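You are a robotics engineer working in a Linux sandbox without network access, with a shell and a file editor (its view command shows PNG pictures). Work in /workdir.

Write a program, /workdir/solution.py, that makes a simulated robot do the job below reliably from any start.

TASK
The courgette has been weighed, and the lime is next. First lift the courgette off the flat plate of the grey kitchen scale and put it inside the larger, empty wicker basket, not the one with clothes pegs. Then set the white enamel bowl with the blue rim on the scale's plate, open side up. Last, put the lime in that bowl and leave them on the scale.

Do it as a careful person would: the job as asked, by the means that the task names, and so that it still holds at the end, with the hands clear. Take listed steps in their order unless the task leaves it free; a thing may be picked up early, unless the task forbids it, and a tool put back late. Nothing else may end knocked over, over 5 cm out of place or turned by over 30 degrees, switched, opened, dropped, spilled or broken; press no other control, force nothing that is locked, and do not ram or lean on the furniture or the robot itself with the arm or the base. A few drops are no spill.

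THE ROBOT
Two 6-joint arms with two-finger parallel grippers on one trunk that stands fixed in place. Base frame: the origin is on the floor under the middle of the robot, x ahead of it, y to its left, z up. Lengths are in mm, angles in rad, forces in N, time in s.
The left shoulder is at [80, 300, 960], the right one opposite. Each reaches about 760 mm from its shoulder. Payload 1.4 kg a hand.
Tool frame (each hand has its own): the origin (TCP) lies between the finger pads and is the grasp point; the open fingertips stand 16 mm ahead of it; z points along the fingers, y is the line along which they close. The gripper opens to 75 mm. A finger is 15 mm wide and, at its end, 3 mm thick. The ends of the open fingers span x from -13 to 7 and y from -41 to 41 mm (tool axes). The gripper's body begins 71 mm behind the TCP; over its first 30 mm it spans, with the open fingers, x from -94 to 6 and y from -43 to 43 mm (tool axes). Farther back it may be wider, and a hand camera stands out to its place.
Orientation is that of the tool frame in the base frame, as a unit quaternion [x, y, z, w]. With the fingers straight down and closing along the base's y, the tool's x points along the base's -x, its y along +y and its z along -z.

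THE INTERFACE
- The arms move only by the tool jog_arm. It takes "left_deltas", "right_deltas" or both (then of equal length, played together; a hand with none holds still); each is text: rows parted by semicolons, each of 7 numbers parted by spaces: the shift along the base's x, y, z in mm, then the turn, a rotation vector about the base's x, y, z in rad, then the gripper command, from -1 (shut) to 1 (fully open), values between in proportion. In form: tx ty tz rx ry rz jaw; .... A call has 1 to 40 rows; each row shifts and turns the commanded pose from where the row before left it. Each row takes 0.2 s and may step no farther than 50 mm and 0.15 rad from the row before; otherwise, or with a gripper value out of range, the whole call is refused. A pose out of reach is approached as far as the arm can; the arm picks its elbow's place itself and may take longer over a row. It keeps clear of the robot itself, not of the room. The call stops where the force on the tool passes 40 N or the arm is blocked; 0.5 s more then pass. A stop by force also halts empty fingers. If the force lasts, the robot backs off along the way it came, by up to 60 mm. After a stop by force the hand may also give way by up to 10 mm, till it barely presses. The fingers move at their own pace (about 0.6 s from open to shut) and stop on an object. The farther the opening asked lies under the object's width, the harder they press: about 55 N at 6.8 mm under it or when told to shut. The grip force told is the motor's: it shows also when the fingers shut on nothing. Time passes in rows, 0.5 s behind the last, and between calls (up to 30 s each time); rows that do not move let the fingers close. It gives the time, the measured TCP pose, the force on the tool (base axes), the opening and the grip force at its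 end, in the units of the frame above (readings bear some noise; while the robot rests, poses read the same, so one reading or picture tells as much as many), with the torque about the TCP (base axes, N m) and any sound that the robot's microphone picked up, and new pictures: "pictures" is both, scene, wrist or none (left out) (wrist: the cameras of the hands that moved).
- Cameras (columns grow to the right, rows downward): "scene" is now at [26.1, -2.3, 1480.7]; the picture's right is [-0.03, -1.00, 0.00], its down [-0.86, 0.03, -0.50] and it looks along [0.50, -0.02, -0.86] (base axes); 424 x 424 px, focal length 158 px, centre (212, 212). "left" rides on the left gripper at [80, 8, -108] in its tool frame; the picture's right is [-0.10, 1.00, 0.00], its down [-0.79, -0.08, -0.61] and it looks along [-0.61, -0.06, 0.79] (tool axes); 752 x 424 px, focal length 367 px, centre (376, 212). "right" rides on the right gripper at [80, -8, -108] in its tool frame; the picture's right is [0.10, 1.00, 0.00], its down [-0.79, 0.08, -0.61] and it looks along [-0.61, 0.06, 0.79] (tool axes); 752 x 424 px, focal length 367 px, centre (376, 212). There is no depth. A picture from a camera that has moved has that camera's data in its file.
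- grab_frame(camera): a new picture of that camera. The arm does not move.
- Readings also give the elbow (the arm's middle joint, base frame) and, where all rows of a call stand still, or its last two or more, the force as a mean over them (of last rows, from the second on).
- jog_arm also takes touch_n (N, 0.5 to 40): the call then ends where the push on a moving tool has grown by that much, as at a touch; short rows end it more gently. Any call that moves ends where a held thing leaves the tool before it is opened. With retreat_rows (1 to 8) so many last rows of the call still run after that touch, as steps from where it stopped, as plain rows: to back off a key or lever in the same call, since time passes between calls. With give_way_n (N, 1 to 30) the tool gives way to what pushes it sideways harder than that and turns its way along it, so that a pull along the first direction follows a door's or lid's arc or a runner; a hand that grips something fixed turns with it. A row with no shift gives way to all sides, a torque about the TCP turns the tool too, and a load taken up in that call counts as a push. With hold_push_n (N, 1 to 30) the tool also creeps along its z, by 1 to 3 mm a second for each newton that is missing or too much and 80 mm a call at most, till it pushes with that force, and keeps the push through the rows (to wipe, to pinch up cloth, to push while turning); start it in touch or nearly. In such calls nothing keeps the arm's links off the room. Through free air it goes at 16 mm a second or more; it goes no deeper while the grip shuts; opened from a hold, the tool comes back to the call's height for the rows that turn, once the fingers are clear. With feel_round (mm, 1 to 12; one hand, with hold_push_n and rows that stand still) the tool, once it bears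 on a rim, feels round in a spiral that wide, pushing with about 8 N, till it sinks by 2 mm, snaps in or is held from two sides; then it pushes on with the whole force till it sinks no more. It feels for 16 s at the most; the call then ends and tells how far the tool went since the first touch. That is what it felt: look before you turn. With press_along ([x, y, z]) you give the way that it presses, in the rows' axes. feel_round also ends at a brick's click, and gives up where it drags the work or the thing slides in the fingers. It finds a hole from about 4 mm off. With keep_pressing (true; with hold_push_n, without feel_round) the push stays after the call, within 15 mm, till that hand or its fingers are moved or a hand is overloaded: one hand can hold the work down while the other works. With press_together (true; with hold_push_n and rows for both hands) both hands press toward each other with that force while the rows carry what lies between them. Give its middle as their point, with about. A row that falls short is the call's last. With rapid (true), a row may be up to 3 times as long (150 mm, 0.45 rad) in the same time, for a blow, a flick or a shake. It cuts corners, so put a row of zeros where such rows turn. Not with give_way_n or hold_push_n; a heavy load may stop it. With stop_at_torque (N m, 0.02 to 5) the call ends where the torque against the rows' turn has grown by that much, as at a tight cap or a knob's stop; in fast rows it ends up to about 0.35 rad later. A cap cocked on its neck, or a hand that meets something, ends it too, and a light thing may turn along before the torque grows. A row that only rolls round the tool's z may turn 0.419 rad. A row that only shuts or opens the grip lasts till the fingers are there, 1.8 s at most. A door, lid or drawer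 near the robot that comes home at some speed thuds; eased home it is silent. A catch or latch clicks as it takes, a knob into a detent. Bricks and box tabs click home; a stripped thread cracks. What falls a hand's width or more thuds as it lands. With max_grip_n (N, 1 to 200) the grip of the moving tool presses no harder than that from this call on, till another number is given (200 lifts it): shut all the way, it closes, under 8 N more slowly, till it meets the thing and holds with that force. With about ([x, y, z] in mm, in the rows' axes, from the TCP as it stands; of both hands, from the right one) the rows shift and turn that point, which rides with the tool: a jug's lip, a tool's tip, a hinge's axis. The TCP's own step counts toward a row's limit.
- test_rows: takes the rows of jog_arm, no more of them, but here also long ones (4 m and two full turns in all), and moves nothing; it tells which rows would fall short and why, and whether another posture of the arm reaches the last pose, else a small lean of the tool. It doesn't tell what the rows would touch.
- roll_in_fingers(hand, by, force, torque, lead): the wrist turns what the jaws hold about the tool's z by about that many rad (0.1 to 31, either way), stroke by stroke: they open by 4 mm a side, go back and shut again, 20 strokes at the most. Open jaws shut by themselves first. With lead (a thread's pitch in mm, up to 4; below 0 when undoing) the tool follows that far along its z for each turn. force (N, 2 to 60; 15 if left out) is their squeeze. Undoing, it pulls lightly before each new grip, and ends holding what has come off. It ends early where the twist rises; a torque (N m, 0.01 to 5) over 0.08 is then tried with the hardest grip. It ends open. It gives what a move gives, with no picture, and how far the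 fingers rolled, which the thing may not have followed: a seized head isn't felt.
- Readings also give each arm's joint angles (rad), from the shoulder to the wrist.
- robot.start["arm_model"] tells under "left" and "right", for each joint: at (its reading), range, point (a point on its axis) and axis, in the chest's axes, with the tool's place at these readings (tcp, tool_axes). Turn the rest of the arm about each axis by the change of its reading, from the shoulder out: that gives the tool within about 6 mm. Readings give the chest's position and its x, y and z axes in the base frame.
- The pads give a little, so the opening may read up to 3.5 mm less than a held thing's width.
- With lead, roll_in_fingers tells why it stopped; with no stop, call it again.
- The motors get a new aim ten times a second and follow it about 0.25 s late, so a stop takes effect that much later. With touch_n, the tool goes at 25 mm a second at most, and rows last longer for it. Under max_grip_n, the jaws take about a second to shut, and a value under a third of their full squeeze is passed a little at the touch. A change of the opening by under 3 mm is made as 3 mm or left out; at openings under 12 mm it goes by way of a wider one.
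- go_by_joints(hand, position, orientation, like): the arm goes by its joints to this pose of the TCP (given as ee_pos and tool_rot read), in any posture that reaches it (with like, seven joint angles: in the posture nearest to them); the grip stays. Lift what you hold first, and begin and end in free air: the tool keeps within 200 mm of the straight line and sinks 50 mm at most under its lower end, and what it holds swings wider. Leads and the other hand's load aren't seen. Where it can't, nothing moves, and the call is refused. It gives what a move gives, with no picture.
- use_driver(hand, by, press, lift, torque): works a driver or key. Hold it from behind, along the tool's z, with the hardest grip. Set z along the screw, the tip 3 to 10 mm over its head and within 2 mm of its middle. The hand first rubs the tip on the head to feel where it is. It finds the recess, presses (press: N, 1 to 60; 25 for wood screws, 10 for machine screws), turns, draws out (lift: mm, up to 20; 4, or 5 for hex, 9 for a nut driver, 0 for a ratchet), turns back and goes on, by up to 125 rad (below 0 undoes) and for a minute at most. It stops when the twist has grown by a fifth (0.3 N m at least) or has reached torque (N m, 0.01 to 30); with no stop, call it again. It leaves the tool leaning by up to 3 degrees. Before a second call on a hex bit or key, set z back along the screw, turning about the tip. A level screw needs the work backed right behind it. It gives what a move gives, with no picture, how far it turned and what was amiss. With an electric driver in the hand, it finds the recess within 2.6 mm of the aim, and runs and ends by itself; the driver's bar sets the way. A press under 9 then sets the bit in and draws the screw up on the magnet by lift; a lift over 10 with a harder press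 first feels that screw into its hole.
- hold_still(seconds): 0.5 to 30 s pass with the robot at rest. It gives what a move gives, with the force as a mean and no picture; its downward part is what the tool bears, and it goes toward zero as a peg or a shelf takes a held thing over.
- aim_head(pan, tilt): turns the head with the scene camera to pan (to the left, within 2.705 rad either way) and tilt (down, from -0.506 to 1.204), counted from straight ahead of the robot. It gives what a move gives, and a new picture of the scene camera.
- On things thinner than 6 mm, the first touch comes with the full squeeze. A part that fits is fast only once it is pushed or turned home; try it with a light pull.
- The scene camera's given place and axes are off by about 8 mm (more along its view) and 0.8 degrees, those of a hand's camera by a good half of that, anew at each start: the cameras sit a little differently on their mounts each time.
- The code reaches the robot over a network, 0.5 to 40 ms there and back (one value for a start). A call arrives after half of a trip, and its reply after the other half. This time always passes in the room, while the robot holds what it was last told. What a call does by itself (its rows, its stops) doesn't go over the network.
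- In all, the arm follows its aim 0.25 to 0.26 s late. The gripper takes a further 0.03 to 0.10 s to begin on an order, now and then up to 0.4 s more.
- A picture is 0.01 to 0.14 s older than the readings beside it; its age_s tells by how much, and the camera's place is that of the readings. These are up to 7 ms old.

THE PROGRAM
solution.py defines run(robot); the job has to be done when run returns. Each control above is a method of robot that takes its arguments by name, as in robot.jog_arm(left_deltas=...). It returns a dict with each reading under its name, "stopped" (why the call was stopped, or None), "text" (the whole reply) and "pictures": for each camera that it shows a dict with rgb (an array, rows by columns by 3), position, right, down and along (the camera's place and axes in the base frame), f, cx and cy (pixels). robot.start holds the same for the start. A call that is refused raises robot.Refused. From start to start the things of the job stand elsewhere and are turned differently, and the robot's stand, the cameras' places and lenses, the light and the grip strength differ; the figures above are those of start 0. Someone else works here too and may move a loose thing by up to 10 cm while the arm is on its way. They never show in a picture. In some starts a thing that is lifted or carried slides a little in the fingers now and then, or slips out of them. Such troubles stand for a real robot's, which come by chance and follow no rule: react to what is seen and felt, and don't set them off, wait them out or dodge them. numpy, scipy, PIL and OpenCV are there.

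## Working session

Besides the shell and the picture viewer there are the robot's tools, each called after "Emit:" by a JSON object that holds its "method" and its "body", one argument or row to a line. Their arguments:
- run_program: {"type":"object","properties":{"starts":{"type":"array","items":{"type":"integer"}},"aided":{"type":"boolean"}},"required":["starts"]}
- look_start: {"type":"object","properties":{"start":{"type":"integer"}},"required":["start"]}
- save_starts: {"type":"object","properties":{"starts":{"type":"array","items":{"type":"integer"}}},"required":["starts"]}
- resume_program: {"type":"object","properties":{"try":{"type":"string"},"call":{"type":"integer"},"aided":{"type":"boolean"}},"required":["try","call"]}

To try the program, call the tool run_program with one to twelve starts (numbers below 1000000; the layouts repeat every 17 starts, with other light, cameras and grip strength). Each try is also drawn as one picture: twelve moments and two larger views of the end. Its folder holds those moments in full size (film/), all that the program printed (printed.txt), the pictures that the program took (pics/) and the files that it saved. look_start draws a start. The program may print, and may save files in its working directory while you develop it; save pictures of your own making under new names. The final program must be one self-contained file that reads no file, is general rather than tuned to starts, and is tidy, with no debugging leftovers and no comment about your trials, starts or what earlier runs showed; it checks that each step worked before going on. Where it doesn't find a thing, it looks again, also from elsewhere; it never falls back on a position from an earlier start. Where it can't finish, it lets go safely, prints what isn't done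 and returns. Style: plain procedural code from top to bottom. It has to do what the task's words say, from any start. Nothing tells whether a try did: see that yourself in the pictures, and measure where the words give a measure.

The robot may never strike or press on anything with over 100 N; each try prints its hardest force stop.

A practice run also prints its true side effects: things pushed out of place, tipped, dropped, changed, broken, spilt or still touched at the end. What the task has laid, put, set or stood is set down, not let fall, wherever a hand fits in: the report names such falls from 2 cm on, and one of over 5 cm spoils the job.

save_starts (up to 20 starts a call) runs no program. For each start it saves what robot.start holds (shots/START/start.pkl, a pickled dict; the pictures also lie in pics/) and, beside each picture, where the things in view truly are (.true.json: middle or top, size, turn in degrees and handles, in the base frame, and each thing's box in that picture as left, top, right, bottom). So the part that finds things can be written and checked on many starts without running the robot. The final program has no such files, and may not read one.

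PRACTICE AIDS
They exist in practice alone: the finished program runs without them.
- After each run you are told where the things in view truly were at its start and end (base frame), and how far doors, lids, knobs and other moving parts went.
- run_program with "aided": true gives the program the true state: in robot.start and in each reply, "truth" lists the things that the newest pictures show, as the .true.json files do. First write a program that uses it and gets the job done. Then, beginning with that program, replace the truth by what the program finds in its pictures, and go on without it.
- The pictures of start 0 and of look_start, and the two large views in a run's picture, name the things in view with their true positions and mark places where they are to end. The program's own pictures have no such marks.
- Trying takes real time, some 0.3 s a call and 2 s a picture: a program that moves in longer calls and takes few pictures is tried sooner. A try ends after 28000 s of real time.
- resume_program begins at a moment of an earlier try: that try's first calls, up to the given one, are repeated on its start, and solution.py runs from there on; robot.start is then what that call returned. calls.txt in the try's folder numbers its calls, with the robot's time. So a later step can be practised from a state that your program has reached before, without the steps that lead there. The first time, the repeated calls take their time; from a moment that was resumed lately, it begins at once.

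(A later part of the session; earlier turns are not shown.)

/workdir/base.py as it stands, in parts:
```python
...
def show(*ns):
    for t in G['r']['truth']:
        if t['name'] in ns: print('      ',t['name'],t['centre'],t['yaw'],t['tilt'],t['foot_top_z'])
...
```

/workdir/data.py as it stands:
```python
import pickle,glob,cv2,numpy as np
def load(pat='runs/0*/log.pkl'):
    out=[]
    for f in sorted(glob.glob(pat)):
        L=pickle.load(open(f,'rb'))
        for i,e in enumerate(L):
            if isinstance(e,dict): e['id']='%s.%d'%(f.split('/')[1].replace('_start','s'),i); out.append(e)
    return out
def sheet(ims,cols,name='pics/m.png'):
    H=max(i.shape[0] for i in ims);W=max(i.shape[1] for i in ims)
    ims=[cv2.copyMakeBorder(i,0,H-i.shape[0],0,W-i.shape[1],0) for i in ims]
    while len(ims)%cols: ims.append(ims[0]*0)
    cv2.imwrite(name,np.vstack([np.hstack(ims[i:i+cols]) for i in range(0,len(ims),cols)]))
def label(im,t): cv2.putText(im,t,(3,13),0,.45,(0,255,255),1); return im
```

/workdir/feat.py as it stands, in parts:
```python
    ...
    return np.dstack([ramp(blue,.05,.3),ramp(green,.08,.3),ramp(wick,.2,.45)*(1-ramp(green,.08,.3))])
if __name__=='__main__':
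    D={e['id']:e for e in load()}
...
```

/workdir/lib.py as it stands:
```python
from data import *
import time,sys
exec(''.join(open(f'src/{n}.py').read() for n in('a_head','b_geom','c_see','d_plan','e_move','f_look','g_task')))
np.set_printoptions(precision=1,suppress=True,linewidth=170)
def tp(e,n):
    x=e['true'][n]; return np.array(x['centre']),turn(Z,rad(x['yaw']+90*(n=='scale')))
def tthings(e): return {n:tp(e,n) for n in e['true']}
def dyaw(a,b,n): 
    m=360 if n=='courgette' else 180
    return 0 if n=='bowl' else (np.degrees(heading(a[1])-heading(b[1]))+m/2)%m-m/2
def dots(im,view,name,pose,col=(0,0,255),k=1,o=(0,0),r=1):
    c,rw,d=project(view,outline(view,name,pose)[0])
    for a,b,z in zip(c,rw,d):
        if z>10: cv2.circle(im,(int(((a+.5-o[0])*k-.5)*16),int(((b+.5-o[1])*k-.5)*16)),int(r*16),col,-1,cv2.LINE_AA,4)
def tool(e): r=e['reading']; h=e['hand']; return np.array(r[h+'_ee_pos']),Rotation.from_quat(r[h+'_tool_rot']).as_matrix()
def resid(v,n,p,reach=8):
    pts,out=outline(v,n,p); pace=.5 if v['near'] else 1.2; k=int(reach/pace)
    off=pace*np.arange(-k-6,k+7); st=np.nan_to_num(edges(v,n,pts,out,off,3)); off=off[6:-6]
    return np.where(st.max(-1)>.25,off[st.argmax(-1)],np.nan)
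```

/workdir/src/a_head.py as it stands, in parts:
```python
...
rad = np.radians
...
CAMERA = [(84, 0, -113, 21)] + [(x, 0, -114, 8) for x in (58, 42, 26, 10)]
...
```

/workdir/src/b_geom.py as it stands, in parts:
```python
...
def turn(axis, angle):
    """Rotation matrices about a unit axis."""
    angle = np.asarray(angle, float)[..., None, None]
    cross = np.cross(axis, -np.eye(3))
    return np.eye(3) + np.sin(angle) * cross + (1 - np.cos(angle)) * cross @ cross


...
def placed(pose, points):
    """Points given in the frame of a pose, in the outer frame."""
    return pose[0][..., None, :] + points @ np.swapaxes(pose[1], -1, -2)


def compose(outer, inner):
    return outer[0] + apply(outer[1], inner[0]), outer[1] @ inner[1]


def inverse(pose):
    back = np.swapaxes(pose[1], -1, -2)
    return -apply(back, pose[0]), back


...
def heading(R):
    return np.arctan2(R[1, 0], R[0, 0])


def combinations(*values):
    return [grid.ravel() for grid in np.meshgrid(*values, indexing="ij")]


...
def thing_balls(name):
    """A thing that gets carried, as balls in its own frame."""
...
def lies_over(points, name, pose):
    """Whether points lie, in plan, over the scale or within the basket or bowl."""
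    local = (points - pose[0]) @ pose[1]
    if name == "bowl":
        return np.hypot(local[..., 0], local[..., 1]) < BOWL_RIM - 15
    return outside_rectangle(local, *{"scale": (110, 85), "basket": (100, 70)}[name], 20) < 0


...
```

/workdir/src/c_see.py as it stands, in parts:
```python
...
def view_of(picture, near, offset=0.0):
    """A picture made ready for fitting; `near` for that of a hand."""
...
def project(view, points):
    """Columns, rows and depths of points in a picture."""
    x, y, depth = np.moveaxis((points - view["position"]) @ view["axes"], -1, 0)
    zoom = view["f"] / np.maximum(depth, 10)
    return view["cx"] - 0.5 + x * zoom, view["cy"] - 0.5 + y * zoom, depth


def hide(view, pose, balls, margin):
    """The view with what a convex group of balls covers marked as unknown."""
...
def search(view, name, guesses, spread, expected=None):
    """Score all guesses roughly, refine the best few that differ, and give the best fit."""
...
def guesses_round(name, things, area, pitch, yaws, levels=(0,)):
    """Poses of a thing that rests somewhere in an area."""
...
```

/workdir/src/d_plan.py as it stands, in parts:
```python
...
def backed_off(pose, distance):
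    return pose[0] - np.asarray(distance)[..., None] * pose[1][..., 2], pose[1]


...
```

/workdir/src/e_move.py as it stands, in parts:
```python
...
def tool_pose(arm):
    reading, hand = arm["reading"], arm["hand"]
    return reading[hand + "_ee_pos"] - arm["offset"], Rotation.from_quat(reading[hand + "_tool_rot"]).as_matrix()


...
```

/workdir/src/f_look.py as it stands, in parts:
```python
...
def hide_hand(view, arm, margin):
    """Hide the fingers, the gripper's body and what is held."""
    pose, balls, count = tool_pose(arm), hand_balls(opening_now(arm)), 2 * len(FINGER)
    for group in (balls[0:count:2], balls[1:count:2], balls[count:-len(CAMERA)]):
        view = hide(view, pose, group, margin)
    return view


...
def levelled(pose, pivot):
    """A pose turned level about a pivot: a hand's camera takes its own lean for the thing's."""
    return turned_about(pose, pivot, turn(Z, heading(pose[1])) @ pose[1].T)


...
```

Emit:
{"method": "run_program", "body": {
  "starts": [28,29,30,31,32,33,34,35],
  "aided": true
}}

```text
start 28: the program ran to its end; ended at 245 s after 149 calls; force stops 0; side effects: none; picture: runs/011_start28/film.png
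truly, at the start (base frame, mm): courgette middle [575.0, 0.0, 966.0], turned -90.0 degrees; mending basket middle [546.0, -280.0, 965.0], turned 50.0 degrees; enamel bowl middle [515.0, 384.0, 961.0], turned 149.0 degrees; kitchen scale pan top [583.0, 0.0, 943.0], turned -90.0 degrees; lime middle [547.0, 167.0, 948.0], turned -140.0 degrees; kitchen scale middle [565.0, 0.0, 934.0], turned -90.0 degrees; card laundry ticket middle [710.0, 360.0, 925.0], turned -90.0 degrees; pegs drawer middle [717.0, -310.0, 772.0], slid to 0.2 (shut 0.0, open 460.0); cells drawer middle [717.0, 345.0, 772.0], slid to 0.0 (shut 0.0, open 460.0); rechargeable cell middle [561.0, 641.0, 932.0], turned -89.0 degrees
truly, at the end (base frame, mm): courgette middle [543.0, -283.0, 954.0], turned -102.0 degrees; mending basket middle [546.0, -280.0, 965.0], turned 50.0 degrees; enamel bowl middle [589.0, 4.0, 979.0], turned 135.0 degrees; kitchen scale pan top [583.0, 0.0, 943.0], turned -90.0 degrees; lime middle [597.0, -7.0, 970.0], turned 138.0 degrees; rechargeable cell middle [511.0, 641.0, 932.0], turned -96.0 degrees; rechargeable cell middle [561.0, 641.0, 932.0], turned -89.0 degrees
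truly, parts that move: pegs drawer slides from 0 (shut) to 460 (open) mm: 0.2 at the start, 0.2 to 0.2 on the way, 0.2 at the end; cells drawer slides from 0 (shut) to 460 (open) mm: 0 at the start, 0 to 0 on the way, 0 at the end; kitchen scale tare button slides from 0 (shut) to 2 (open) mm: -0 at the start, -0 to -0 on the way, -0 at the end; peg leg ck turns from 0 (shut) to 17 (open) degrees: -0 at the start, -0 to -0 on the way, -0 at the end; peg leg cl turns from 0 (shut) to 17 (open) degrees: -0 at the start, -0 to -0 on the way, -0 at the end; pods drawer slides from 0 (shut) to 460 (open) mm: 0 at the start, 0 to 0 on the way, 0 at the end; leak alarm switch turns from 0 (shut) to 36 (open) degrees: -0 at the start, -0 to -0 on the way, -0 at the end; moisture meter switch turns from 0 (shut) to 36 (open) degrees: -0 at the start, -0 to -0 on the way, -0 at the end

start 29: the program ran to its end; ended at 163 s after 101 calls; force stops 0; side effects: none; picture: runs/011_start29/film.png
truly, at the start (base frame, mm): courgette middle [500.0, -21.0, 966.0], turned -90.0 degrees; mending basket middle [506.0, -352.0, 965.0], turned -19.0 degrees; enamel bowl middle [504.0, 432.0, 961.0], turned 26.0 degrees; kitchen scale pan top [508.0, -21.0, 943.0], turned -90.0 degrees; lime middle [414.0, 169.0, 948.0], turned 179.0 degrees; kitchen scale middle [490.0, -21.0, 934.0], turned -90.0 degrees; card laundry ticket middle [660.0, 310.0, 925.0], turned -90.0 degrees; laundry pod middle [684.0, -170.0, 933.0], turned -76.0 degrees; cells drawer middle [667.0, 295.0, 772.0], slid to 0.0 (shut 0.0, open 460.0); pegs drawer middle [667.0, -360.0, 772.0], slid to 0.2 (shut 0.0, open 460.0); leak alarm middle [483.0, 750.0, 938.0], turned -90.0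 degrees; card laundry ticket middle [720.0, 310.0, 925.0], turned -95.0 degrees
truly, at the end (base frame, mm): courgette middle [504.0, -356.0, 958.0], turned -166.0 degrees; mending basket middle [506.0, -352.0, 965.0], turned -19.0 degrees; enamel bowl middle [507.0, -39.0, 979.0], turned 16.0 degrees; kitchen scale pan top [508.0, -21.0, 943.0], turned -90.0 degrees; lime middle [521.0, -49.0, 970.0], turned 158.0 degrees; rechargeable cell middle [461.0, 591.0, 932.0], turned -96.0 degrees; leak alarm middle [483.0, 750.0, 938.0], turned -90.0 degrees; rechargeable cell middle [511.0, 591.0, 932.0], turned -89.0 degrees
truly, parts that move: cells drawer slides from 0 (shut) to 460 (open) mm: 0 at the start, 0 to 0 on the way, 0 at the end; pegs drawer slides from 0 (shut) to 460 (open) mm: 0.2 at the start, 0.2 to 0.2 on the way, 0.2 at the end; kitchen scale tare button slides from 0 (shut) to 2 (open) mm: -0 at the start, -0 to -0 on the way, -0 at the end; peg leg cl turns from 0 (shut) to 17 (open) degrees: -0 at the start, -0 to -0 on the way, -0 at the end; peg leg co turns from 0 (shut) to 17 (open) degrees: -0 at the start, -0 to -0 on the way, -0 at the end; leak alarm switch turns from 0 (shut) to 36 (open) degrees: -0 at the start, -0 to -0 on the way, -0 at the end; moisture meter switch turns from 0 (shut) to 36 (open) degrees: -0 at the start, -0 to -0 on the way, -0 at the end

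start 30: the program ran to its end; ended at 198 s after 110 calls; force stops 0; side effects: none; picture: runs/011_start30/film.png
truly, at the start (base frame, mm): courgette middle [600.0, 21.0, 966.0], turned -90.0 degrees; mending basket middle [584.0, -340.0, 965.0], turned -54.0 degrees; enamel bowl middle [600.0, 353.0, 961.0], turned -87.0 degrees; kitchen scale pan top [608.0, 21.0, 943.0], turned -90.0 degrees; lime middle [574.0, 178.0, 948.0], turned -51.0 degrees; kitchen scale middle [590.0, 21.0, 934.0], turned -90.0 degrees; card laundry ticket middle [760.0, 310.0, 925.0], turned -90.0 degrees; cells drawer middle [767.0, 295.0, 772.0], slid to 0.0 (shut 0.0, open 460.0); card laundry ticket middle [820.0, 310.0, 925.0], turned -95.0 degrees
truly, at the end (base frame, mm): courgette middle [570.0, -351.0, 951.0], turned 144.0 degrees; mending basket middle [583.0, -339.0, 965.0], turned -54.0 degrees; enamel bowl middle [609.0, 12.0, 979.0], turned -99.0 degrees; kitchen scale pan top [608.0, 21.0, 943.0], turned -90.0 degrees; lime middle [626.0, 6.0, 970.0], turned -27.0 degrees
truly, parts that move: cells drawer slides from 0 (shut) to 460 (open) mm: 0 at the start, 0 to 0 on the way, 0 at the end; kitchen scale tare button slides from 0 (shut) to 2 (open) mm: -0 at the start, -0 to -0 on the way, -0 at the end; moisture meter switch turns from 0 (shut) to 36 (open) degrees: -0 at the start, -0 to -0 on the way, -0 at the end; pegs drawer slides from 0 (shut) to 460 (open) mm: 0.2 at the start, 0.2 to 0.2 on the way, 0.2 at the end; pods drawer slides from 0 (shut) to 460 (open) mm: 0 at the start, 0 to 0 on the way, 0 at the end; tealights drawer slides from 0 (shut) to 460 (open) mm: 0 at the start, 0 to 0 on the way, 0 at the end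; button press ram slides from 0 (shut) to 64 (open) mm: 0 at the start, 0 to 0 on the way, 0 at the end

start 31: the program ran to its end; ended at 151 s after 88 calls; force stops 0; side effects: none; picture: runs/011_start31/film.png
truly, at the start (base frame, mm): courgette middle [600.0, -95.0, 966.0], turned -90.0 degrees; mending basket middle [566.0, -341.0, 965.0], turned -7.0 degrees; enamel bowl middle [562.0, 330.0, 961.0], turned -168.0 degrees; kitchen scale pan top [608.0, -95.0, 943.0], turned -90.0 degrees; lime middle [638.0, 85.0, 948.0], turned 24.0 degrees; kitchen scale middle [590.0, -95.0, 934.0], turned -90.0 degrees; rechargeable cell middle [561.0, 591.0, 932.0], turned -96.0 degrees; rechargeable cell middle [611.0, 591.0, 932.0], turned -89.0 degrees
truly, at the end (base frame, mm): courgette middle [607.0, -366.0, 954.0], turned -156.0 degrees; mending basket middle [616.0, -374.0, 965.0], turned -6.0 degrees; enamel bowl middle [601.0, -87.0, 979.0], turned -173.0 degrees; kitchen scale pan top [608.0, -95.0, 943.0], turned -90.0 degrees; lime middle [621.0, -91.0, 970.0], turned -20.0 degrees; rechargeable cell middle [561.0, 591.0, 932.0], turned -96.0 degrees
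truly, parts that move: pegs drawer slides from 0 (shut) to 460 (open) mm: 0.2 at the start, 0.2 to 0.2 on the way, 0.2 at the end; kitchen scale tare button slides from 0 (shut) to 2 (open) mm: -0 at the start, -0 to -0 on the way, -0 at the end; moisture meter switch turns from 0 (shut) to 36 (open) degrees: -0 at the start, -0 to -0 on the way, -0 at the end; pods drawer slides from 0 (shut) to 460 (open) mm: 0 at the start, 0 to 0 on the way, 0 at the end; cells drawer slides from 0 (shut) to 460 (open) mm: 0 at the start, 0 to 0 on the way, 0 at the end

start 32: the program ran to its end; ended at 154 s after 91 calls; force stops 0; side effects: none; picture: runs/011_start32/film.png
truly, at the start (base frame, mm): courgette middle [500.0, -22.0, 966.0], turned -90.0 degrees; mending basket middle [494.0, -342.0, 965.0], turned -155.0 degrees; enamel bowl middle [507.0, 420.0, 961.0], turned 60.0 degrees; kitchen scale pan top [508.0, -22.0, 943.0], turned -90.0 degrees; lime middle [465.0, 156.0, 948.0], turned 62.0 degrees; card laundry ticket middle [660.0, 410.0, 925.0], turned -90.0 degrees; kitchen scale middle [490.0, -22.0, 934.0], turned -90.0 degrees; card laundry ticket middle [720.0, 410.0, 925.0], turned -95.0 degrees; cells drawer middle [667.0, 395.0, 772.0], slid to 0.0 (shut 0.0, open 460.0)
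truly, at the end (base frame, mm): courgette middle [504.0, -418.0, 955.0], turned -124.0 degrees; mending basket middle [496.0, -418.0, 965.0], turned -155.0 degrees; enamel bowl middle [515.0, -10.0, 979.0], turned 62.0 degrees; kitchen scale pan top [508.0, -22.0, 943.0], turned -90.0 degrees; lime middle [529.0, -8.0, 970.0], turned 43.0 degrees; rechargeable cell middle [461.0, 691.0, 932.0], turned -96.0 degrees; rechargeable cell middle [511.0, 691.0, 932.0], turned -89.0 degrees; yellow duster middle [533.0, -811.0, 926.0], its own corners [[414.0, -731.0, 926.0], [449.0, -925.0, 926.0], [645.0, -890.0, 926.0], [610.0, -696.0, 926.0]], 100% lying open
truly, parts that move: cells drawer slides from 0 (shut) to 460 (open) mm: 0 at the start, 0 to 0 on the way, 0 at the end; peg leg ck turns from 0 (shut) to 17 (open) degrees: -0 at the start, -0 to -0 on the way, -0 at the end; peg leg cl turns from 0 (shut) to 17 (open) degrees: -0 at the start, -0 to -0 on the way, -0 at the end; pegs drawer slides from 0 (shut) to 460 (open) mm: 0.2 at the start, 0.2 to 0.2 on the way, 0.2 at the end; peg leg cn turns from 0 (shut) to 17 (open) degrees: -0 at the start, -0 to -0 on the way, -0 at the end; kitchen scale tare button slides from 0 (shut) to 2 (open) mm: -0 at the start, -0 to -0 on the way, -0 at the end; peg leg co turns from 0 (shut) to 17 (open) degrees: -0 at the start, -0 to -0 on the way, -0 at the end; tealights drawer slides from 0 (shut) to 460 (open) mm: 0 at the start, 0 to 0 on the way, 0 at the end

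start 33: the program ran to its end; ended at 152 s after 88 calls; force stops 0; side effects: none; picture: runs/011_start33/film.png
truly, at the start (base frame, mm): courgette middle [600.0, 19.0, 966.0], turned -90.0 degrees; mending basket middle [613.0, -306.0, 965.0], turned 104.0 degrees; enamel bowl middle [597.0, 398.0, 961.0], turned 40.0 degrees; kitchen scale pan top [608.0, 19.0, 943.0], turned -90.0 degrees; lime middle [569.0, 199.0, 948.0], turned -1.0 degrees; kitchen scale middle [590.0, 19.0, 934.0], turned -90.0 degrees; card laundry ticket middle [760.0, 310.0, 925.0], turned -90.0 degrees; cells drawer middle [767.0, 295.0, 772.0], slid to 0.0 (shut 0.0, open 460.0); pegs drawer middle [767.0, -360.0, 772.0], slid to 0.2 (shut 0.0, open 460.0); laundry pod middle [784.0, -170.0, 933.0], turned -76.0 degrees; card laundry ticket middle [820.0, 310.0, 925.0], turned -95.0 degrees
truly, at the end (base frame, mm): courgette middle [605.0, -283.0, 981.0], turned 123.0 degrees; mending basket middle [613.0, -306.0, 965.0], turned 103.0 degrees; enamel bowl middle [617.0, 19.0, 979.0], turned 40.0 degrees; kitchen scale pan top [608.0, 19.0, 943.0], turned -90.0 degrees; lime middle [650.0, 17.0, 970.0], turned -22.0 degrees; rechargeable cell middle [561.0, 591.0, 932.0], turned -96.0 degrees
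truly, parts that move: cells drawer slides from 0 (shut) to 460 (open) mm: 0 at the start, 0 to 0 on the way, 0 at the end; pegs drawer slides from 0 (shut) to 460 (open) mm: 0.2 at the start, 0.2 to 0.2 on the way, 0.2 at the end; kitchen scale tare button slides from 0 (shut) to 2 (open) mm: -0 at the start, -0 to -0 on the way, -0 at the end; button press ram slides from 0 (shut) to 64 (open) mm: 0 at the start, 0 to 0 on the way, 0 at the end; pods drawer slides from 0 (shut) to 460 (open) mm: 0 at the start, 0 to 0 on the way, 0 at the end; tealights drawer slides from 0 (shut) to 460 (open) mm: 0 at the start, 0 to 0 on the way, 0 at the end; label printer word dial turns from 0 (shut) to 150 (open) degrees: 0 at the start, 0 to 0 on the way, 0 at the end

start 34: the program ran to its end; ended at 402 s after 158 calls; force stops 0; side effects: none; picture: runs/011_start34/film.png
truly, at the start (base frame, mm): courgette middle [550.0, -59.0, 966.0], turned -90.0 degrees; mending basket middle [551.0, -457.0, 965.0], turned -32.0 degrees; enamel bowl middle [531.0, 295.0, 961.0], turned -26.0 degrees; kitchen scale pan top [558.0, -59.0, 943.0], turned -90.0 degrees; lime middle [510.0, 100.0, 948.0], turned 39.0 degrees; kitchen scale middle [540.0, -59.0, 934.0], turned -90.0 degrees; card laundry ticket middle [710.0, 360.0, 925.0], turned -90.0 degrees; pegs drawer middle [717.0, -310.0, 772.0], slid to 0.2 (shut 0.0, open 460.0); cells drawer middle [717.0, 345.0, 772.0], slid to 0.0 (shut 0.0, open 460.0); rechargeable cell middle [561.0, 641.0, 932.0], turned -89.0 degrees
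truly, at the end (base frame, mm): courgette middle [543.0, -449.0, 959.0], turned 120.0 degrees; mending basket middle [551.0, -456.0, 965.0], turned -31.0 degrees; enamel bowl middle [531.0, 295.0, 961.0], turned -26.0 degrees; kitchen scale pan top [558.0, -59.0, 943.0], turned -90.0 degrees; lime middle [510.0, 100.0, 948.0], turned 39.0 degrees
truly, parts that move: pegs drawer slides from 0 (shut) to 460 (open) mm: 0.2 at the start, 0.2 to 0.2 on the way, 0.2 at the end; cells drawer slides from 0 (shut) to 460 (open) mm: 0 at the start, 0 to 0 on the way, 0 at the end; moisture meter switch turns from 0 (shut) to 36 (open) degrees: -0 at the start, -0 to -0 on the way, -0 at the end; peg leg ck turns from 0 (shut) to 17 (open) degrees: -0 at the start, -0 to -0 on the way, -0 at the end; peg leg cl turns from 0 (shut) to 17 (open) degrees: -0 at the start, -0 to -0 on the way, -0 at the end; peg leg cn turns from 0 (shut) to 17 (open) degrees: -0 at the start, -0 to -0 on the way, -0 at the end; peg leg co turns from 0 (shut) to 17 (open) degrees: -0 at the start, -0 to -0 on the way, -0 at the end; kitchen scale tare button slides from 0 (shut) to 2 (open) mm: -0 at the start, -0 to -0 on the way, -0 at the end
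Not done: the courgette is not at the basket.
Not done: the bowl is not at the scale.
Not done: the lime is not at the bowl.

start 35: the program ran to its end; ended at 202 s after 126 calls; force stops 0; side effects: none; picture: runs/011_start35/film.png
truly, at the start (base frame, mm): courgette middle [600.0, -89.0, 966.0], turned -90.0 degrees; mending basket middle [592.0, -397.0, 965.0], turned -103.0 degrees; enamel bowl middle [553.0, 324.0, 961.0], turned 16.0 degrees; kitchen scale pan top [608.0, -89.0, 943.0], turned -90.0 degrees; lime middle [501.0, 55.0, 948.0], turned 5.0 degrees; kitchen scale middle [590.0, -89.0, 934.0], turned -90.0 degrees; rechargeable cell middle [561.0, 591.0, 932.0], turned -96.0 degrees; pegs drawer middle [767.0, -360.0, 772.0], slid to 0.2 (shut 0.0, open 460.0); laundry pod middle [784.0, -170.0, 933.0], turned -76.0 degrees; rechargeable cell middle [611.0, 591.0, 932.0], turned -89.0 degrees; peg leg ck middle [836.0, -367.0, 936.0], turned to -0.0 degrees (shut 0.0, open 17.0)
truly, at the end (base frame, mm): courgette middle [589.0, -389.0, 954.0], turned -134.0 degrees; mending basket middle [592.0, -397.0, 965.0], turned -103.0 degrees; enamel bowl middle [608.0, -88.0, 979.0], turned 5.0 degrees; kitchen scale pan top [608.0, -89.0, 943.0], turned -90.0 degrees; lime middle [625.0, -85.0, 970.0], turned 7.0 degrees; rechargeable cell middle [561.0, 591.0, 932.0], turned -96.0 degrees
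truly, parts that move: pegs drawer slides from 0 (shut) to 460 (open) mm: 0.2 at the start, 0.2 to 0.2 on the way, 0.2 at the end; peg leg ck turns from 0 (shut) to 17 (open) degrees: -0 at the start, -0 to -0 on the way, -0 at the end; peg leg cl turns from 0 (shut) to 17 (open) degrees: -0 at the start, -0 to -0 on the way, -0 at the end; peg leg cn turns from 0 (shut) to 17 (open) degrees: -0 at the start, -0 to -0 on the way, -0 at the end; kitchen scale tare button slides from 0 (shut) to 2 (open) mm: -0 at the start, -0 to -0 on the way, -0 at the end; peg leg co turns from 0 (shut) to 17 (open) degrees: -0 at the start, -0 to -0 on the way, -0 at the end; cells drawer slides from 0 (shut) to 460 (open) mm: 0 at the start, 0 to 0 on the way, 0 at the end; tealights drawer slides from 0 (shut) to 460 (open) mm: 0 at the start, 0 to 0 on the way, 0 at the end
```

```bash
cd /workdir && grep -v "settle<\|slide<line_up" runs/011_start34/log.txt | cut -c1-130 | sed -n 6,62p
```

```text
 12.3 r travel<park 12 [150 -624 1080] lag [0 1 -1] op 75.1 0  
    any head ba[-38 34 0] y150 t0 agr 0.57 mer 0.36 
    any head ba[250 128 0] y-5 t0 agr 0.32 mer 0.27 
    any head ba[-18 26 0] y150 t0 agr 0.60 mer 0.40 
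 28.0 l travel<survey 13 [540 411 1090] lag [-1 0 3] op 75.1 0  
    any hand ba[117 712 1] y72 t0 agr 0.10 mer 0.08 
 31.3 l travel<survey 6 [522 234 1086] lag [2 1 -3] op 75.1 0  
    any hand ba[199 867 0] y92 t2 agr 0.15 mer -0.00 
 34.5 l travel<survey 6 [497 74 1090] lag [-1 3 3] op 75.1 0  
    any hand ba[208 862 1] y60 t0 agr 0.08 mer 0.06 
 40.5 l travel<park 20 [154 624 1081] lag [4 -1 0] op 75.1 0  
 45.6 r travel<survey 19 [496 -529 1089] lag [-2 0 2] op 75.1 0  
    any hand ba[5 -5 2] y147 t0 agr 0.43 mer 0.36 
 48.9 r travel<survey 6 [523 -368 1083] lag [4 -1 -6] op 75.1 0  
    any hand ba[-1 -3 2] y147 t0 agr 0.35 mer 0.31 
 52.3 r travel<survey 6 [538 -190 1089] lag [-3 -2 2] op 75.1 0  
    any hand ba[254 489 1] y92 t2 agr 0.19 mer -0.01 
 59.2 r travel<park 24 [149 -625 1079] lag [-2 1 -2] op 75.1 0  
SURVEY bo[-21 0 0] sc[-24 12 0] co[-27 12 0] li[-22 6 0]
    true co[550 -59 966] y-90 t0 ba[551 -457 965] y-32 t0 bo[531 295 961] y-26 t0 li[510 100 948] y39 t0 sc[540 -59 934] y-90 t0
    any head ba[-39 34 0] y150 t0 agr 0.59 mer 0.38 
    any head ba[250 128 0] y175 t0 agr 0.32 mer 0.28 
    any head ba[-18 26 0] y150 t0 agr 0.60 mer 0.40 
 74.0 l travel<survey 13 [538 412 1090] lag [-2 1 3] op 75.1 0  
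    any hand ba[119 713 1] y74 t0 agr 0.11 mer 0.10 
 76.9 l travel<survey 6 [523 233 1084] lag [4 -1 -5] op 75.1 0  
    any hand ba[205 862 -1] y85 t0 agr 0.16 mer 0.00 
 80.0 l travel<survey 6 [496 74 1090] lag [-1 3 3] op 75.1 0  
    any hand ba[209 862 1] y61 t0 agr 0.08 mer 0.06 
 86.0 l travel<park 20 [154 624 1081] lag [4 -1 0] op 75.1 0  
 91.3 r travel<survey 19 [496 -528 1090] lag [-1 1 3] op 75.1 0  
    any hand ba[5 -5 2] y147 t1 agr 0.43 mer 0.37 
 94.5 r travel<survey 6 [524 -367 1086] lag [4 -1 -3] op 75.1 0  
    any hand ba[-1 -3 1] y147 t0 agr 0.34 mer 0.30 
 97.7 r travel<survey 6 [539 -191 1089] lag [-2 -3 2] op 75.1 0  
    any hand ba[255 491 -2] y89 t1 agr 0.17 mer -0.03 
104.7 r travel<park 24 [152 -626 1079] lag [2 0 -2] op 75.1 0  
SURVEY bo[-21 0 0] sc[-25 11 0] co[-27 13 0] li[-21 6 0]
    true co[550 -59 966] y-90 t0 ba[551 -457 965] y-32 t0 bo[531 295 961] y-26 t0 li[510 100 948] y39 t0 sc[540 -59 934] y-90 t0
    any head ba[-39 34 0] y150 t0 agr 0.57 mer 0.35 
    any head ba[249 128 0] y175 t0 agr 0.33 mer 0.28 
    any head ba[-20 27 0] y150 t0 agr 0.60 mer 0.40 
120.0 l travel<survey 13 [537 414 1088] lag [-4 2 1] op 75.1 0  
    any hand ba[159 722 2] y151 t1 agr 0.07 mer 0.07 
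123.3 l travel<survey 6 [522 234 1085] lag [3 0 -4] op 75.1 0  
    any hand ba[202 865 0] y89 t1 agr 0.16 mer 0.01 
126.5 l travel<survey 6 [496 74 1089] lag [-1 3 2] op 75.1 0  
    any hand ba[207 862 1] y61 t0 agr 0.08 mer 0.07 
132.7 l travel<park 20 [152 625 1080] lag [2 0 -1] op 75.1 0  
137.9 r travel<survey 19 [496 -529 1089] lag [-2 0 2] op 75.1 0  
    any hand ba[5 -5 2] y147 t1 agr 0.43 mer 0.37 
141.2 r travel<survey 6 [521 -367 1083] lag [2 -1 -6] op 75.1 0  
    any hand ba[-1 -3 2] y147 t1 agr 0.37 mer 0.33 
144.5 r travel<survey 6 [538 -192 1088] lag [-3 -3 1] op 75.1 0  
    any hand ba[254 489 1] y92 t2 agr 0.19 mer -0.01 
151.3 r travel<park 24 [152 -625 1080] lag [2 1 -1] op 75.1 0  
SURVEY bo[-21 0 0] sc[-24 12 0] co[-27 12 0] li[-22 6 0]
```

```bash
cd /workdir && sed -n 9,52p runs/011_start33/log.txt | cut -c1-140
```

```text
=== move courgette
  plan left courgette inf
  plan right courgette 42.2 [605 52 971] tilt 52 lean -30 slant  45
 27.0 r travel<line_up 25 [567 4 1021] lag [-1 -1 4] op 75.0 0 co[600 19 966] y-90 t0 
    again head co[11 24 0] y-90 t0 agr 0.28 mer 0.25 
    again hand co[8 18 3] y-89 t1 agr 0.58 mer 0.55 
    hand True offset [0 -1 11]
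  follow [604 54 969] tilt 55 lean -27 slant  50
 30.3 r slide<line_up 5 [583 24 991] lag [-3 -2 2] op 75.0 0 co[600 19 966] y-90 t0 
    again head co[10 25 0] y-90 t0 agr 0.22 mer 0.19 
    again hand co[6 22 -1] y-89 t1 agr 0.49 mer 0.44 
    hand True offset [-1 -1 10]
  follow [604 54 969] tilt 55 lean -27 slant  50
 33.8 r slide<pick 6 [609 55 972] lag [1 -2 6] op 75.0 0 co[600 19 966] y-90 t0 
 36.5 r set_fingers<pick 3 [608 56 970] lag [0 -1 4] op 42.5 18 co[603 20 966] y-101 t1 
 38.4 r lift<pick 7 [601 52 974] lag [-4 -4 -38] op 42.5 18 co[596 15 968] y-102 t0 
    grip co[5 21 2] y-89 t1 dip1 in hand [14 -1 -9] was [14 -1 -9] turned 0 co[596 15 968] y-102 t0
 44.3 r travel<hover 26 [603 -300 1057] lag [-5 0 -16] op 42.2 20 co[587 -276 1071] y128 t63 
 45.4 r settle<hover 3 [611 -301 1056] lag [-7 0 -13] op 42.2 20 co[595 -276 1070] y128 t65 
    again head ba[1 20 0] y102 t0 agr 0.58 mer 0.56 
    grip co[7 -10 -12] y134 t67 dip11 in hand [14 -1 -9] was [14 -1 -9] turned 0 co[595 -277 1070] y128 t65
    again hand ba[3 18 2] y104 t1 agr 0.21 mer 0.19 
    hand True offset [2 -1 12]
 48.3 r travel<hover 4 [605 -301 1053] lag [-7 0 -5] op 42.2 20 co[590 -277 1069] y128 t63 
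 49.4 r settle<hover 3 [613 -300 1037] lag [-8 0 -13] op 42.2 20 co[600 -277 1054] y128 t63 
  lower to [623 -301 963] tilt 30 lean  25 slant  17
 50.9 r lift<lower 5 [621 -301 1001] lag [-6 0 -10] op 42.2 21 co[607 -278 1019] y127 t61 
 52.6 r lift<lower 6 [623 -300 977] lag [-6 0 0] op 42.2 20 co[611 -277 996] y126 t60 
 53.8 r lift<lower 3 [627 -299 973] lag [-3 2 6] op 42.2 21 co[615 -273 990] y123 t56 
  lowered 10 co[615 -273 990] y123 t56 ba[613 -306 965] y103 t0 bo[597 398 961] y40 t0 li[569 199 948] y-1 t0 sc[590 19 934] y-90 t0
 55.1 r set_fingers<let_go 3 [627 -299 973] lag [-3 1 6] op 62.3 1 co[608 -281 984] y124 t87 
 56.4 r slide<let_go 4 [617 -298 998] lag [-1 -1 -2] op 62.3 0 co[610 -281 984] y124 t81 
 60.7 r travel<park 19 [149 -624 1077] lag [1 0 0] op 62.3 0 co[605 -283 981] y123 t101 
    any head co[30 30 -27] y-80 t0 agr 0.48 mer 0.35 
SURVEY ba[2 19 0] bo[18 30 0] sc[7 18 0] co[30 30 -27] li[12 23 0]
    true co[605 -283 981] y123 t101 ba[613 -306 965] y103 t0 bo[597 398 961] y40 t0 li[569 199 948] y-1 t0 sc[590 19 934] y-90 t0
=== move bowl
  plan left bowl 2.6 [542 415 976] tilt 21 lean -20 slant  -5
  plan right bowl inf
 68.6 l travel<line_up 13 [514 417 1048] lag [-2 0 2] op 55.0 0 bo[597 398 961] y40 t0 
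    again head bo[17 25 0] y-0 t0 agr 0.60 mer 0.58 
    again hand bo[3 4 -23] y0 t2 agr 0.51 mer 0.49 
    hand True offset [-13 -28 -12]
  follow [542 415 976] tilt 21 lean -20 slant  -5
```

```bash
cd /workdir && cat > show.py <<'E'
from lib import *
# show.py run idx...  : overlay logged fits (red), truth shifted by offset (green), hidden (blue tint)
def draw(e,k=1.0):
    near=e['kind']=='close'; v=view_of(e['pic'],near,e['arm']['offset'] if near else 0.0)
    im=e['pic']['rgb'][...,::-1].copy(); o=(0,0)
    if e['fits']:
        h=np.unpackbits(e['fits'][-1]['hidden'])[:im.shape[0]*im.shape[1]].reshape(im.shape[:2]).astype(np.uint8)
    else: h=np.zeros(im.shape[:2],np.uint8)
    if not near: o=(40,130); im=im[130:330,40:394]; h=h[130:330,40:394]; k=2.12*k
    im=cv2.resize(im,None,fx=k,fy=k,interpolation=cv2.INTER_CUBIC); h=cv2.resize(h,im.shape[1::-1],interpolation=cv2.INTER_NEAREST)
    cv2.drawContours(im,cv2.findContours(h,cv2.RETR_LIST,cv2.CHAIN_APPROX_NONE)[0],-1,(255,120,0),1)
    t=''
    for f in e['fits']:
        dots(im,v,f['name'],f['fit']['pose'],(0,0,255) if f['kind']!='grip' else (255,0,255),k,o,1.5 if near else 1)
        if 'merit' in f['fit']: t+=' %s %.2f'%(f['name'][:2],f['fit']['merit'])
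    return label(im,e['id']+' '+e['who']+t)
if __name__=='__main__':
    ims=[]
    for a in sys.argv[1:]:
        r,s,i=a.replace('s','.').split('.'); ims.append(draw(load(f'runs/{r}_start{s}/log.pkl')[int(i)],0.85))
    sheet(ims,2)
E
python - <<'E'
from data import *
for e in load('runs/011_start33/log.pkl')[:9]: print(e['id'],e['kind'],e['who'])
E
python show.py 011s34.0 011s34.2 011s33.2 011s33.4 011s33.5 011s33.7
```

```text
011s33.0 head survey
011s33.1 head check_from_head
011s33.2 close check_from_hand
011s33.3 head check_from_head
011s33.4 close check_from_hand
011s33.5 close pick
011s33.6 head check_from_head
011s33.7 close check_from_hand
011s33.8 head survey
```

View /workdir/pics/m.png

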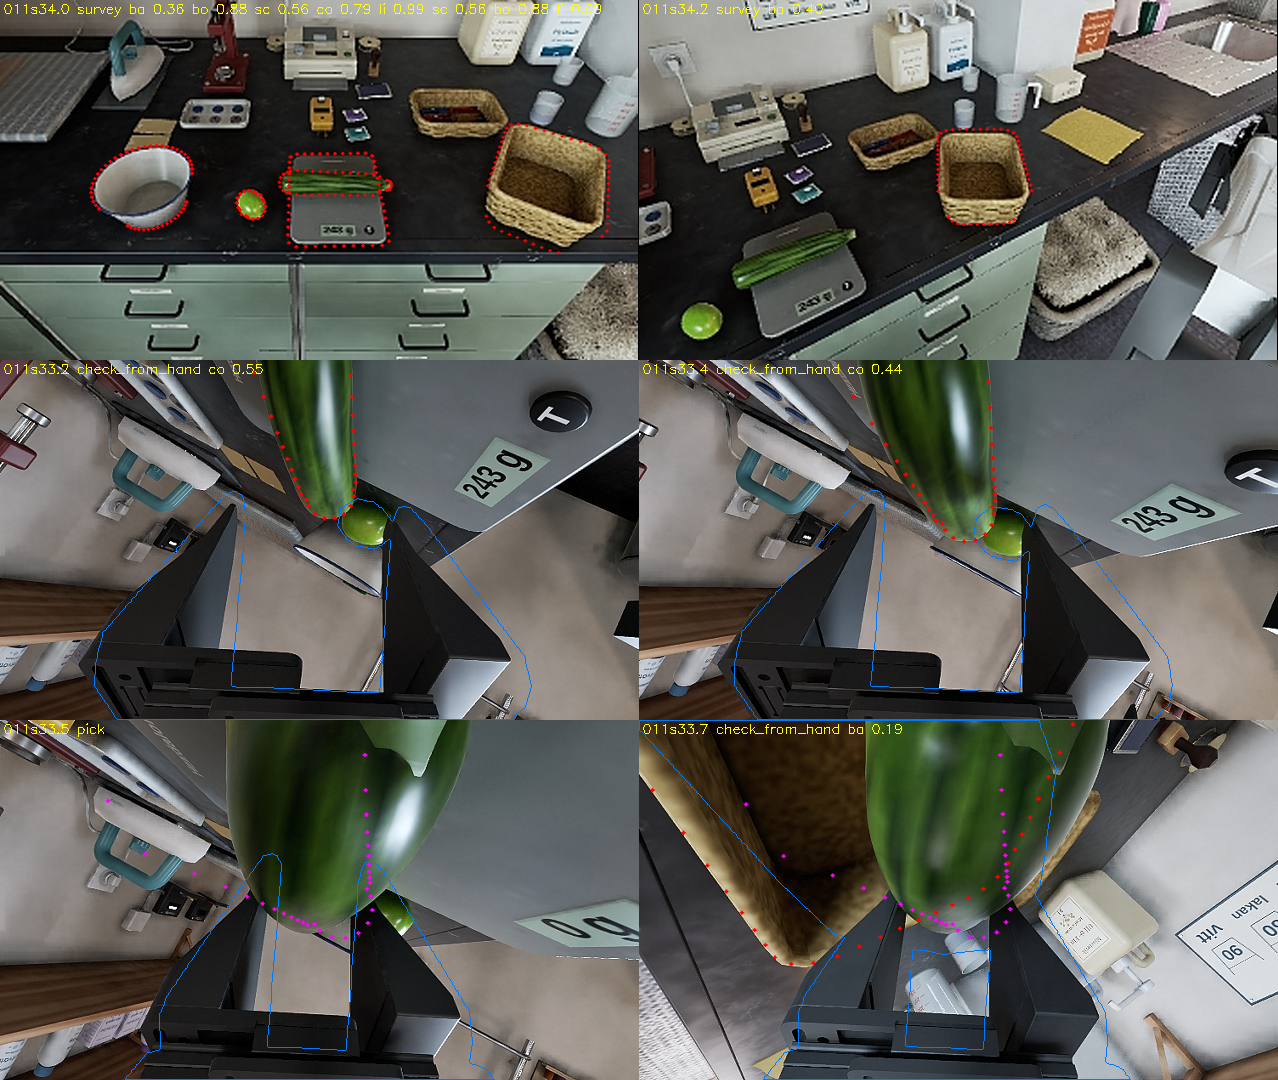

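```bash
cd /workdir && cat > t_hov.py <<'E'
from lib import *
D=[e for e in load('runs/01*/log.pkl') if e['who']=='check_from_head' and e['arm']['held'] and e['arm']['held'][0]=='courgette']
ims=[]
for e in D[:12]:
    v=view_of(e['pic'],False); arm=e['arm']|{'reading':e['reading']}
    p=compose(tool_pose(arm),arm['held'][1]); c,r,_=project(v,p[0]); o=(int(c)-55,int(r)-45); k=2.9
    im=cv2.resize(e['pic']['rgb'][o[1]:o[1]+100,o[0]:o[0]+110,::-1],None,fx=k,fy=k,interpolation=cv2.INTER_CUBIC)
    h=hide_hand(v,arm,3)['hidden'][o[1]:o[1]+100,o[0]:o[0]+110]; h=cv2.resize(h,im.shape[1::-1],interpolation=cv2.INTER_NEAREST)
    cv2.drawContours(im,cv2.findContours(h,cv2.RETR_LIST,cv2.CHAIN_APPROX_NONE)[0],-1,(255,120,0),1)
    dots(im,v,'courgette',p,k=k,o=o); ims.append(label(im,e['id']))
print(len(D)); sheet(ims,4)
E
python t_hov.py
```

```text
14
```

View /workdir/pics/m.png

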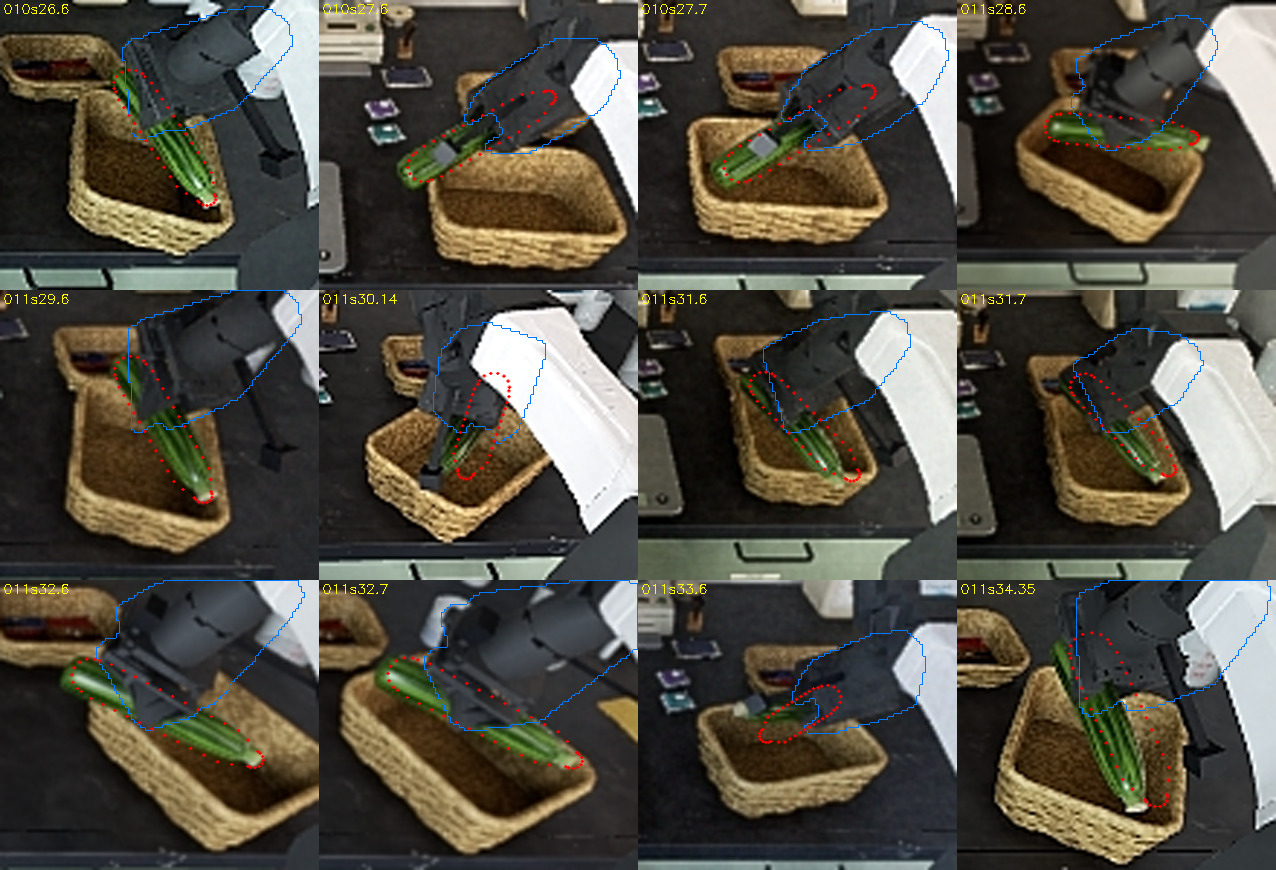

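```bash
cd /workdir && cat > t_len.py <<'E'
from lib import *
for f in sorted(glob.glob('runs/01*/log.pkl')):
    L=load(f); row=''
    for i,e in enumerate(L):
        if e['who']!='check_from_hand': continue
        F=[x for x in e['fits'] if x['kind']=='again']
        if not F or F[0]['name']!='courgette': continue
        F=F[0]; th=F['things']; T=tthings(e)
        if not lies_over(T['courgette'][0],'scale',T['scale']): continue
        arm=e['arm']|{'reading':e['reading']}; off=arm['offset']
        v=hide_hand(view_of(e['pic'],True,off),arm,3)
        piv=backed_off(tool_pose(arm),-30)[0]
        c=levelled(F['fit']['pose'],piv)
        w=hide(v,F['fit']['pose'],thing_balls('courgette'),4)
        g=guesses_round('scale',th,(th['scale'][0],24,24),8,heading(th['scale'][1])+rad([-4,0,4]),[-12,-6,0,6,12])
        s=search(w,'scale',g,np.array([14,14,10,.06,.06,.06]),th['scale'])
        corr=compose(s['pose'],inverse(th['scale']))
        sh=placed(corr,piv[None])[0]-piv
        # arm-frame minus truth
        row+='\n   %s cg %s  sc %s agr %.2f mer %.2f rot %s'%(e['id'],(c[0]+off-T['courgette'][0]).round(),(th['courgette'][0]+sh+off-T['courgette'][0]).round(),s['agrees'],s['merit'],np.degrees(Rotation.from_matrix(corr[1]).as_rotvec()).round())
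        hd=th['courgette'][0]-T['courgette'][0]
    print(f[5:16],'head',hd.round(),row)
E
python t_len.py
```

```text
010_start26 head [-14.   1.   0.] 
   010s26.2 cg [-4.  3. 11.]  sc [-3.  8.  3.] agr 0.50 mer 0.50 rot [ 2. -1.  2.]
   010s26.4 cg [-3.  2. 10.]  sc [-2. 10.  2.] agr 0.40 mer 0.40 rot [ 2. -1.  2.]
010_start27 head [2. 8. 0.] 
   010s27.2 cg [ 8.  8. 11.]  sc [-0. 17. 15.] agr 0.44 mer 0.44 rot [ 2. -4.  0.]
   010s27.4 cg [ 6.  4. 10.]  sc [ 3. 15. 16.] agr 0.39 mer 0.39 rot [ 1. -4. -0.]
011_start28 head [9. 7. 0.] 
   011s28.2 cg [-3.  8.  2.]  sc [1. 4. 2.] agr 0.44 mer 0.44 rot [-1.  1.  1.]
   011s28.4 cg [-3.  5.  3.]  sc [-1.  4.  2.] agr 0.33 mer 0.33 rot [-1.  1.  0.]
011_start29 head [-7.  1.  0.] 
   011s29.2 cg [ 1. -2. 13.]  sc [-1. -4. 11.] agr 0.38 mer 0.37 rot [-0. -2.  3.]
   011s29.4 cg [ 2. 12.  5.]  sc [-1.  1. 10.] agr 0.37 mer 0.37 rot [-2. -2.  1.]
011_start30 head [-7.  5.  0.] 
   011s30.2 cg [ 0. 17.  3.]  sc [ 1. 16.  3.] agr 0.44 mer 0.42 rot [ 1. -0. -1.]
   011s30.4 cg [ 9. 14. -9.]  sc [ 2. 12.  4.] agr 0.31 mer 0.27 rot [2. 0. 1.]
   011s30.6 cg [10. 12. -9.]  sc [22. 23. -4.] agr 0.34 mer 0.30 rot [4. 1. 3.]
   011s30.10 cg [ 0. 25.  2.]  sc [24. 23. -7.] agr 0.45 mer 0.39 rot [4. 2. 2.]
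   011s30.12 cg [-0. 26.  1.]  sc [22. 28. -8.] agr 0.39 mer 0.34 rot [4. 2. 3.]
011_start31 head [-9.  7.  0.] 
   011s31.2 cg [ 1. 19.  8.]  sc [ 2. -1. 11.] agr 0.45 mer 0.45 rot [ 2. -0.  2.]
   011s31.4 cg [-1. 21.  8.]  sc [-0.  5. 10.] agr 0.37 mer 0.37 rot [ 1. -1.  1.]
011_start32 head [-5.  1.  0.] 
   011s32.2 cg [-0. 12. 12.]  sc [-1. 20.  5.] agr 0.44 mer 0.41 rot [ 2. -3. -0.]
   011s32.4 cg [-2. 13.  9.]  sc [-2. 23.  5.] agr 0.36 mer 0.35 rot [ 1. -3. -1.]
011_start33 head [ 7. 21.  0.] 
   011s33.2 cg [ 8. 17. 11.]  sc [ 9. 23. 10.] agr 0.38 mer 0.35 rot [-1. -3.  0.]
   011s33.4 cg [ 7. 21. 10.]  sc [10. 18. 10.] agr 0.18 mer 0.15 rot [-0. -2.  0.]
011_start34 head [-27.  13.   0.] 
   011s34.31 cg [-5.  3. 10.]  sc [-6.  2.  6.] agr 0.42 mer 0.41 rot [ 0.  1. -2.]
   011s34.33 cg [-3.  3. 11.]  sc [-1.  3.  6.] agr 0.35 mer 0.35 rot [ 0.  2. -1.]
011_start35 head [-7.  5.  0.] 
   011s35.2 cg [ 4. 15.  3.]  sc [1. 2. 4.] agr 0.43 mer 0.43 rot [-1. -3.  3.]
   011s35.4 cg [ 4. 12.  2.]  sc [2. 5. 4.] agr 0.37 mer 0.37 rot [-1. -3.  3.]
```

```bash
cd /workdir && cat > t_hov.py <<'E'
from lib import *
D=[e for e in load('runs/01*/log.pkl') if e['who']=='check_from_head' and e['arm']['held'] and e['arm']['held'][0]=='courgette']
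ims=[]; A=[]
def fit_held(v,arm,p):
    dx,dy,yaw,dip=combinations(np.arange(-32,33,8),np.arange(-32,33,8),rad([-12,-6,0,6,12]),rad([-12,0,12]))
    R=turn(Z,yaw)@turn(tool_pose(arm)[1][:,1],dip)@p[1]
    w=hide(hide_hand(v,arm,0),tool_pose(arm),np.array(CAMERA[:1],float),15)
    return search(w,'courgette',(p[0]+np.c_[dx,dy,0*dx],R),np.array([15,15,3,.12,.12,.12]),p),w
for e in D:
    v=view_of(e['pic'],False); arm=e['arm']|{'reading':e['reading']}; T=tthings(e)
    p=compose(tool_pose(arm),arm['held'][1]); c,r,_=project(v,p[0]); o=(int(c)-55,int(r)-45); k=2.9
    b=e['fits'][0]['fit']['pose']; eb=b[0]-T['basket'][0]
    f,w=fit_held(v,arm,p); ax=T['courgette'][1]
    e0=(p[0]-T['courgette'][0]-eb)@ax; e1=(f['pose'][0]-T['courgette'][0]-eb)@ax; A.append(np.r_[e0,e1])
    print(e['id'],'before',e0.round(),'%.0f'%dyaw(p,T['courgette'],'courgette'),'after',e1.round(),'%.0f'%dyaw(f['pose'],T['courgette'],'courgette'),'agr %.2f mer %.2f'%(f['agrees'],f['merit']))
    im=cv2.resize(e['pic']['rgb'][o[1]:o[1]+100,o[0]:o[0]+110,::-1],None,fx=k,fy=k,interpolation=cv2.INTER_CUBIC)
    dots(im,v,'courgette',f['pose'],k=k,o=o); ims.append(label(im,e['id']))
print(np.sqrt((np.array(A)**2).mean(0))); sheet(ims[-12:],4)
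E
python t_hov.py
```

```text
010s26.6 before [ 2.  3. -4.] -1 after [-7.  8. -3.] -0 agr 0.51 mer 0.51
010s27.6 before [17. -6.  4.] -2 after [-0. -7.  4.] -1 agr 0.20 mer 0.19
010s27.7 before [18. -5.  2.] -2 after [-0. -5.  2.] -2 agr 0.26 mer 0.26
011s28.6 before [-5.  5. -3.] 2 after [-1.  3. -2.] -1 agr 0.55 mer 0.49
011s29.6 before [-2.  5. -8.] -0 after [-13.  11.  -7.] -2 agr 0.62 mer 0.61
011s30.14 before [-21.  12.   0.] 4 after [-21.  -4.   0.] 5 agr 0.09 mer 0.03
011s31.6 before [ 0. 22. -9.] -2 after [ -8.  12. -10.] -7 agr 0.62 mer 0.53
011s31.7 before [ 4. 23. -8.] -3 after [-7. 11. -8.] -4 agr 0.47 mer 0.33
011s32.6 before [  6.  12. -10.] -3 after [ -2.  11. -10.] -1 agr 0.67 mer 0.63
011s32.7 before [ 9. 13. -8.] -2 after [-3. 10. -8.] -1 agr 0.72 mer 0.70
011s33.6 before [-27.  13. -12.] 6 after [-28.  -6. -12.] 7 agr 0.08 mer 0.05
011s34.35 before [-7. 17. -5.] -1 after [-15.   0.  -6.] -2 agr 0.60 mer 0.54
011s34.36 before [-24.  13.  -6.] -1 after [-16.  -5.  -6.] 0 agr 0.25 mer 0.25
011s35.6 before [ 6. 10. -1.] 3 after [ 1.  6. -2.] -2 agr 0.54 mer 0.52
[13.7 12.9  6.6 12.   7.8  6.7]
```

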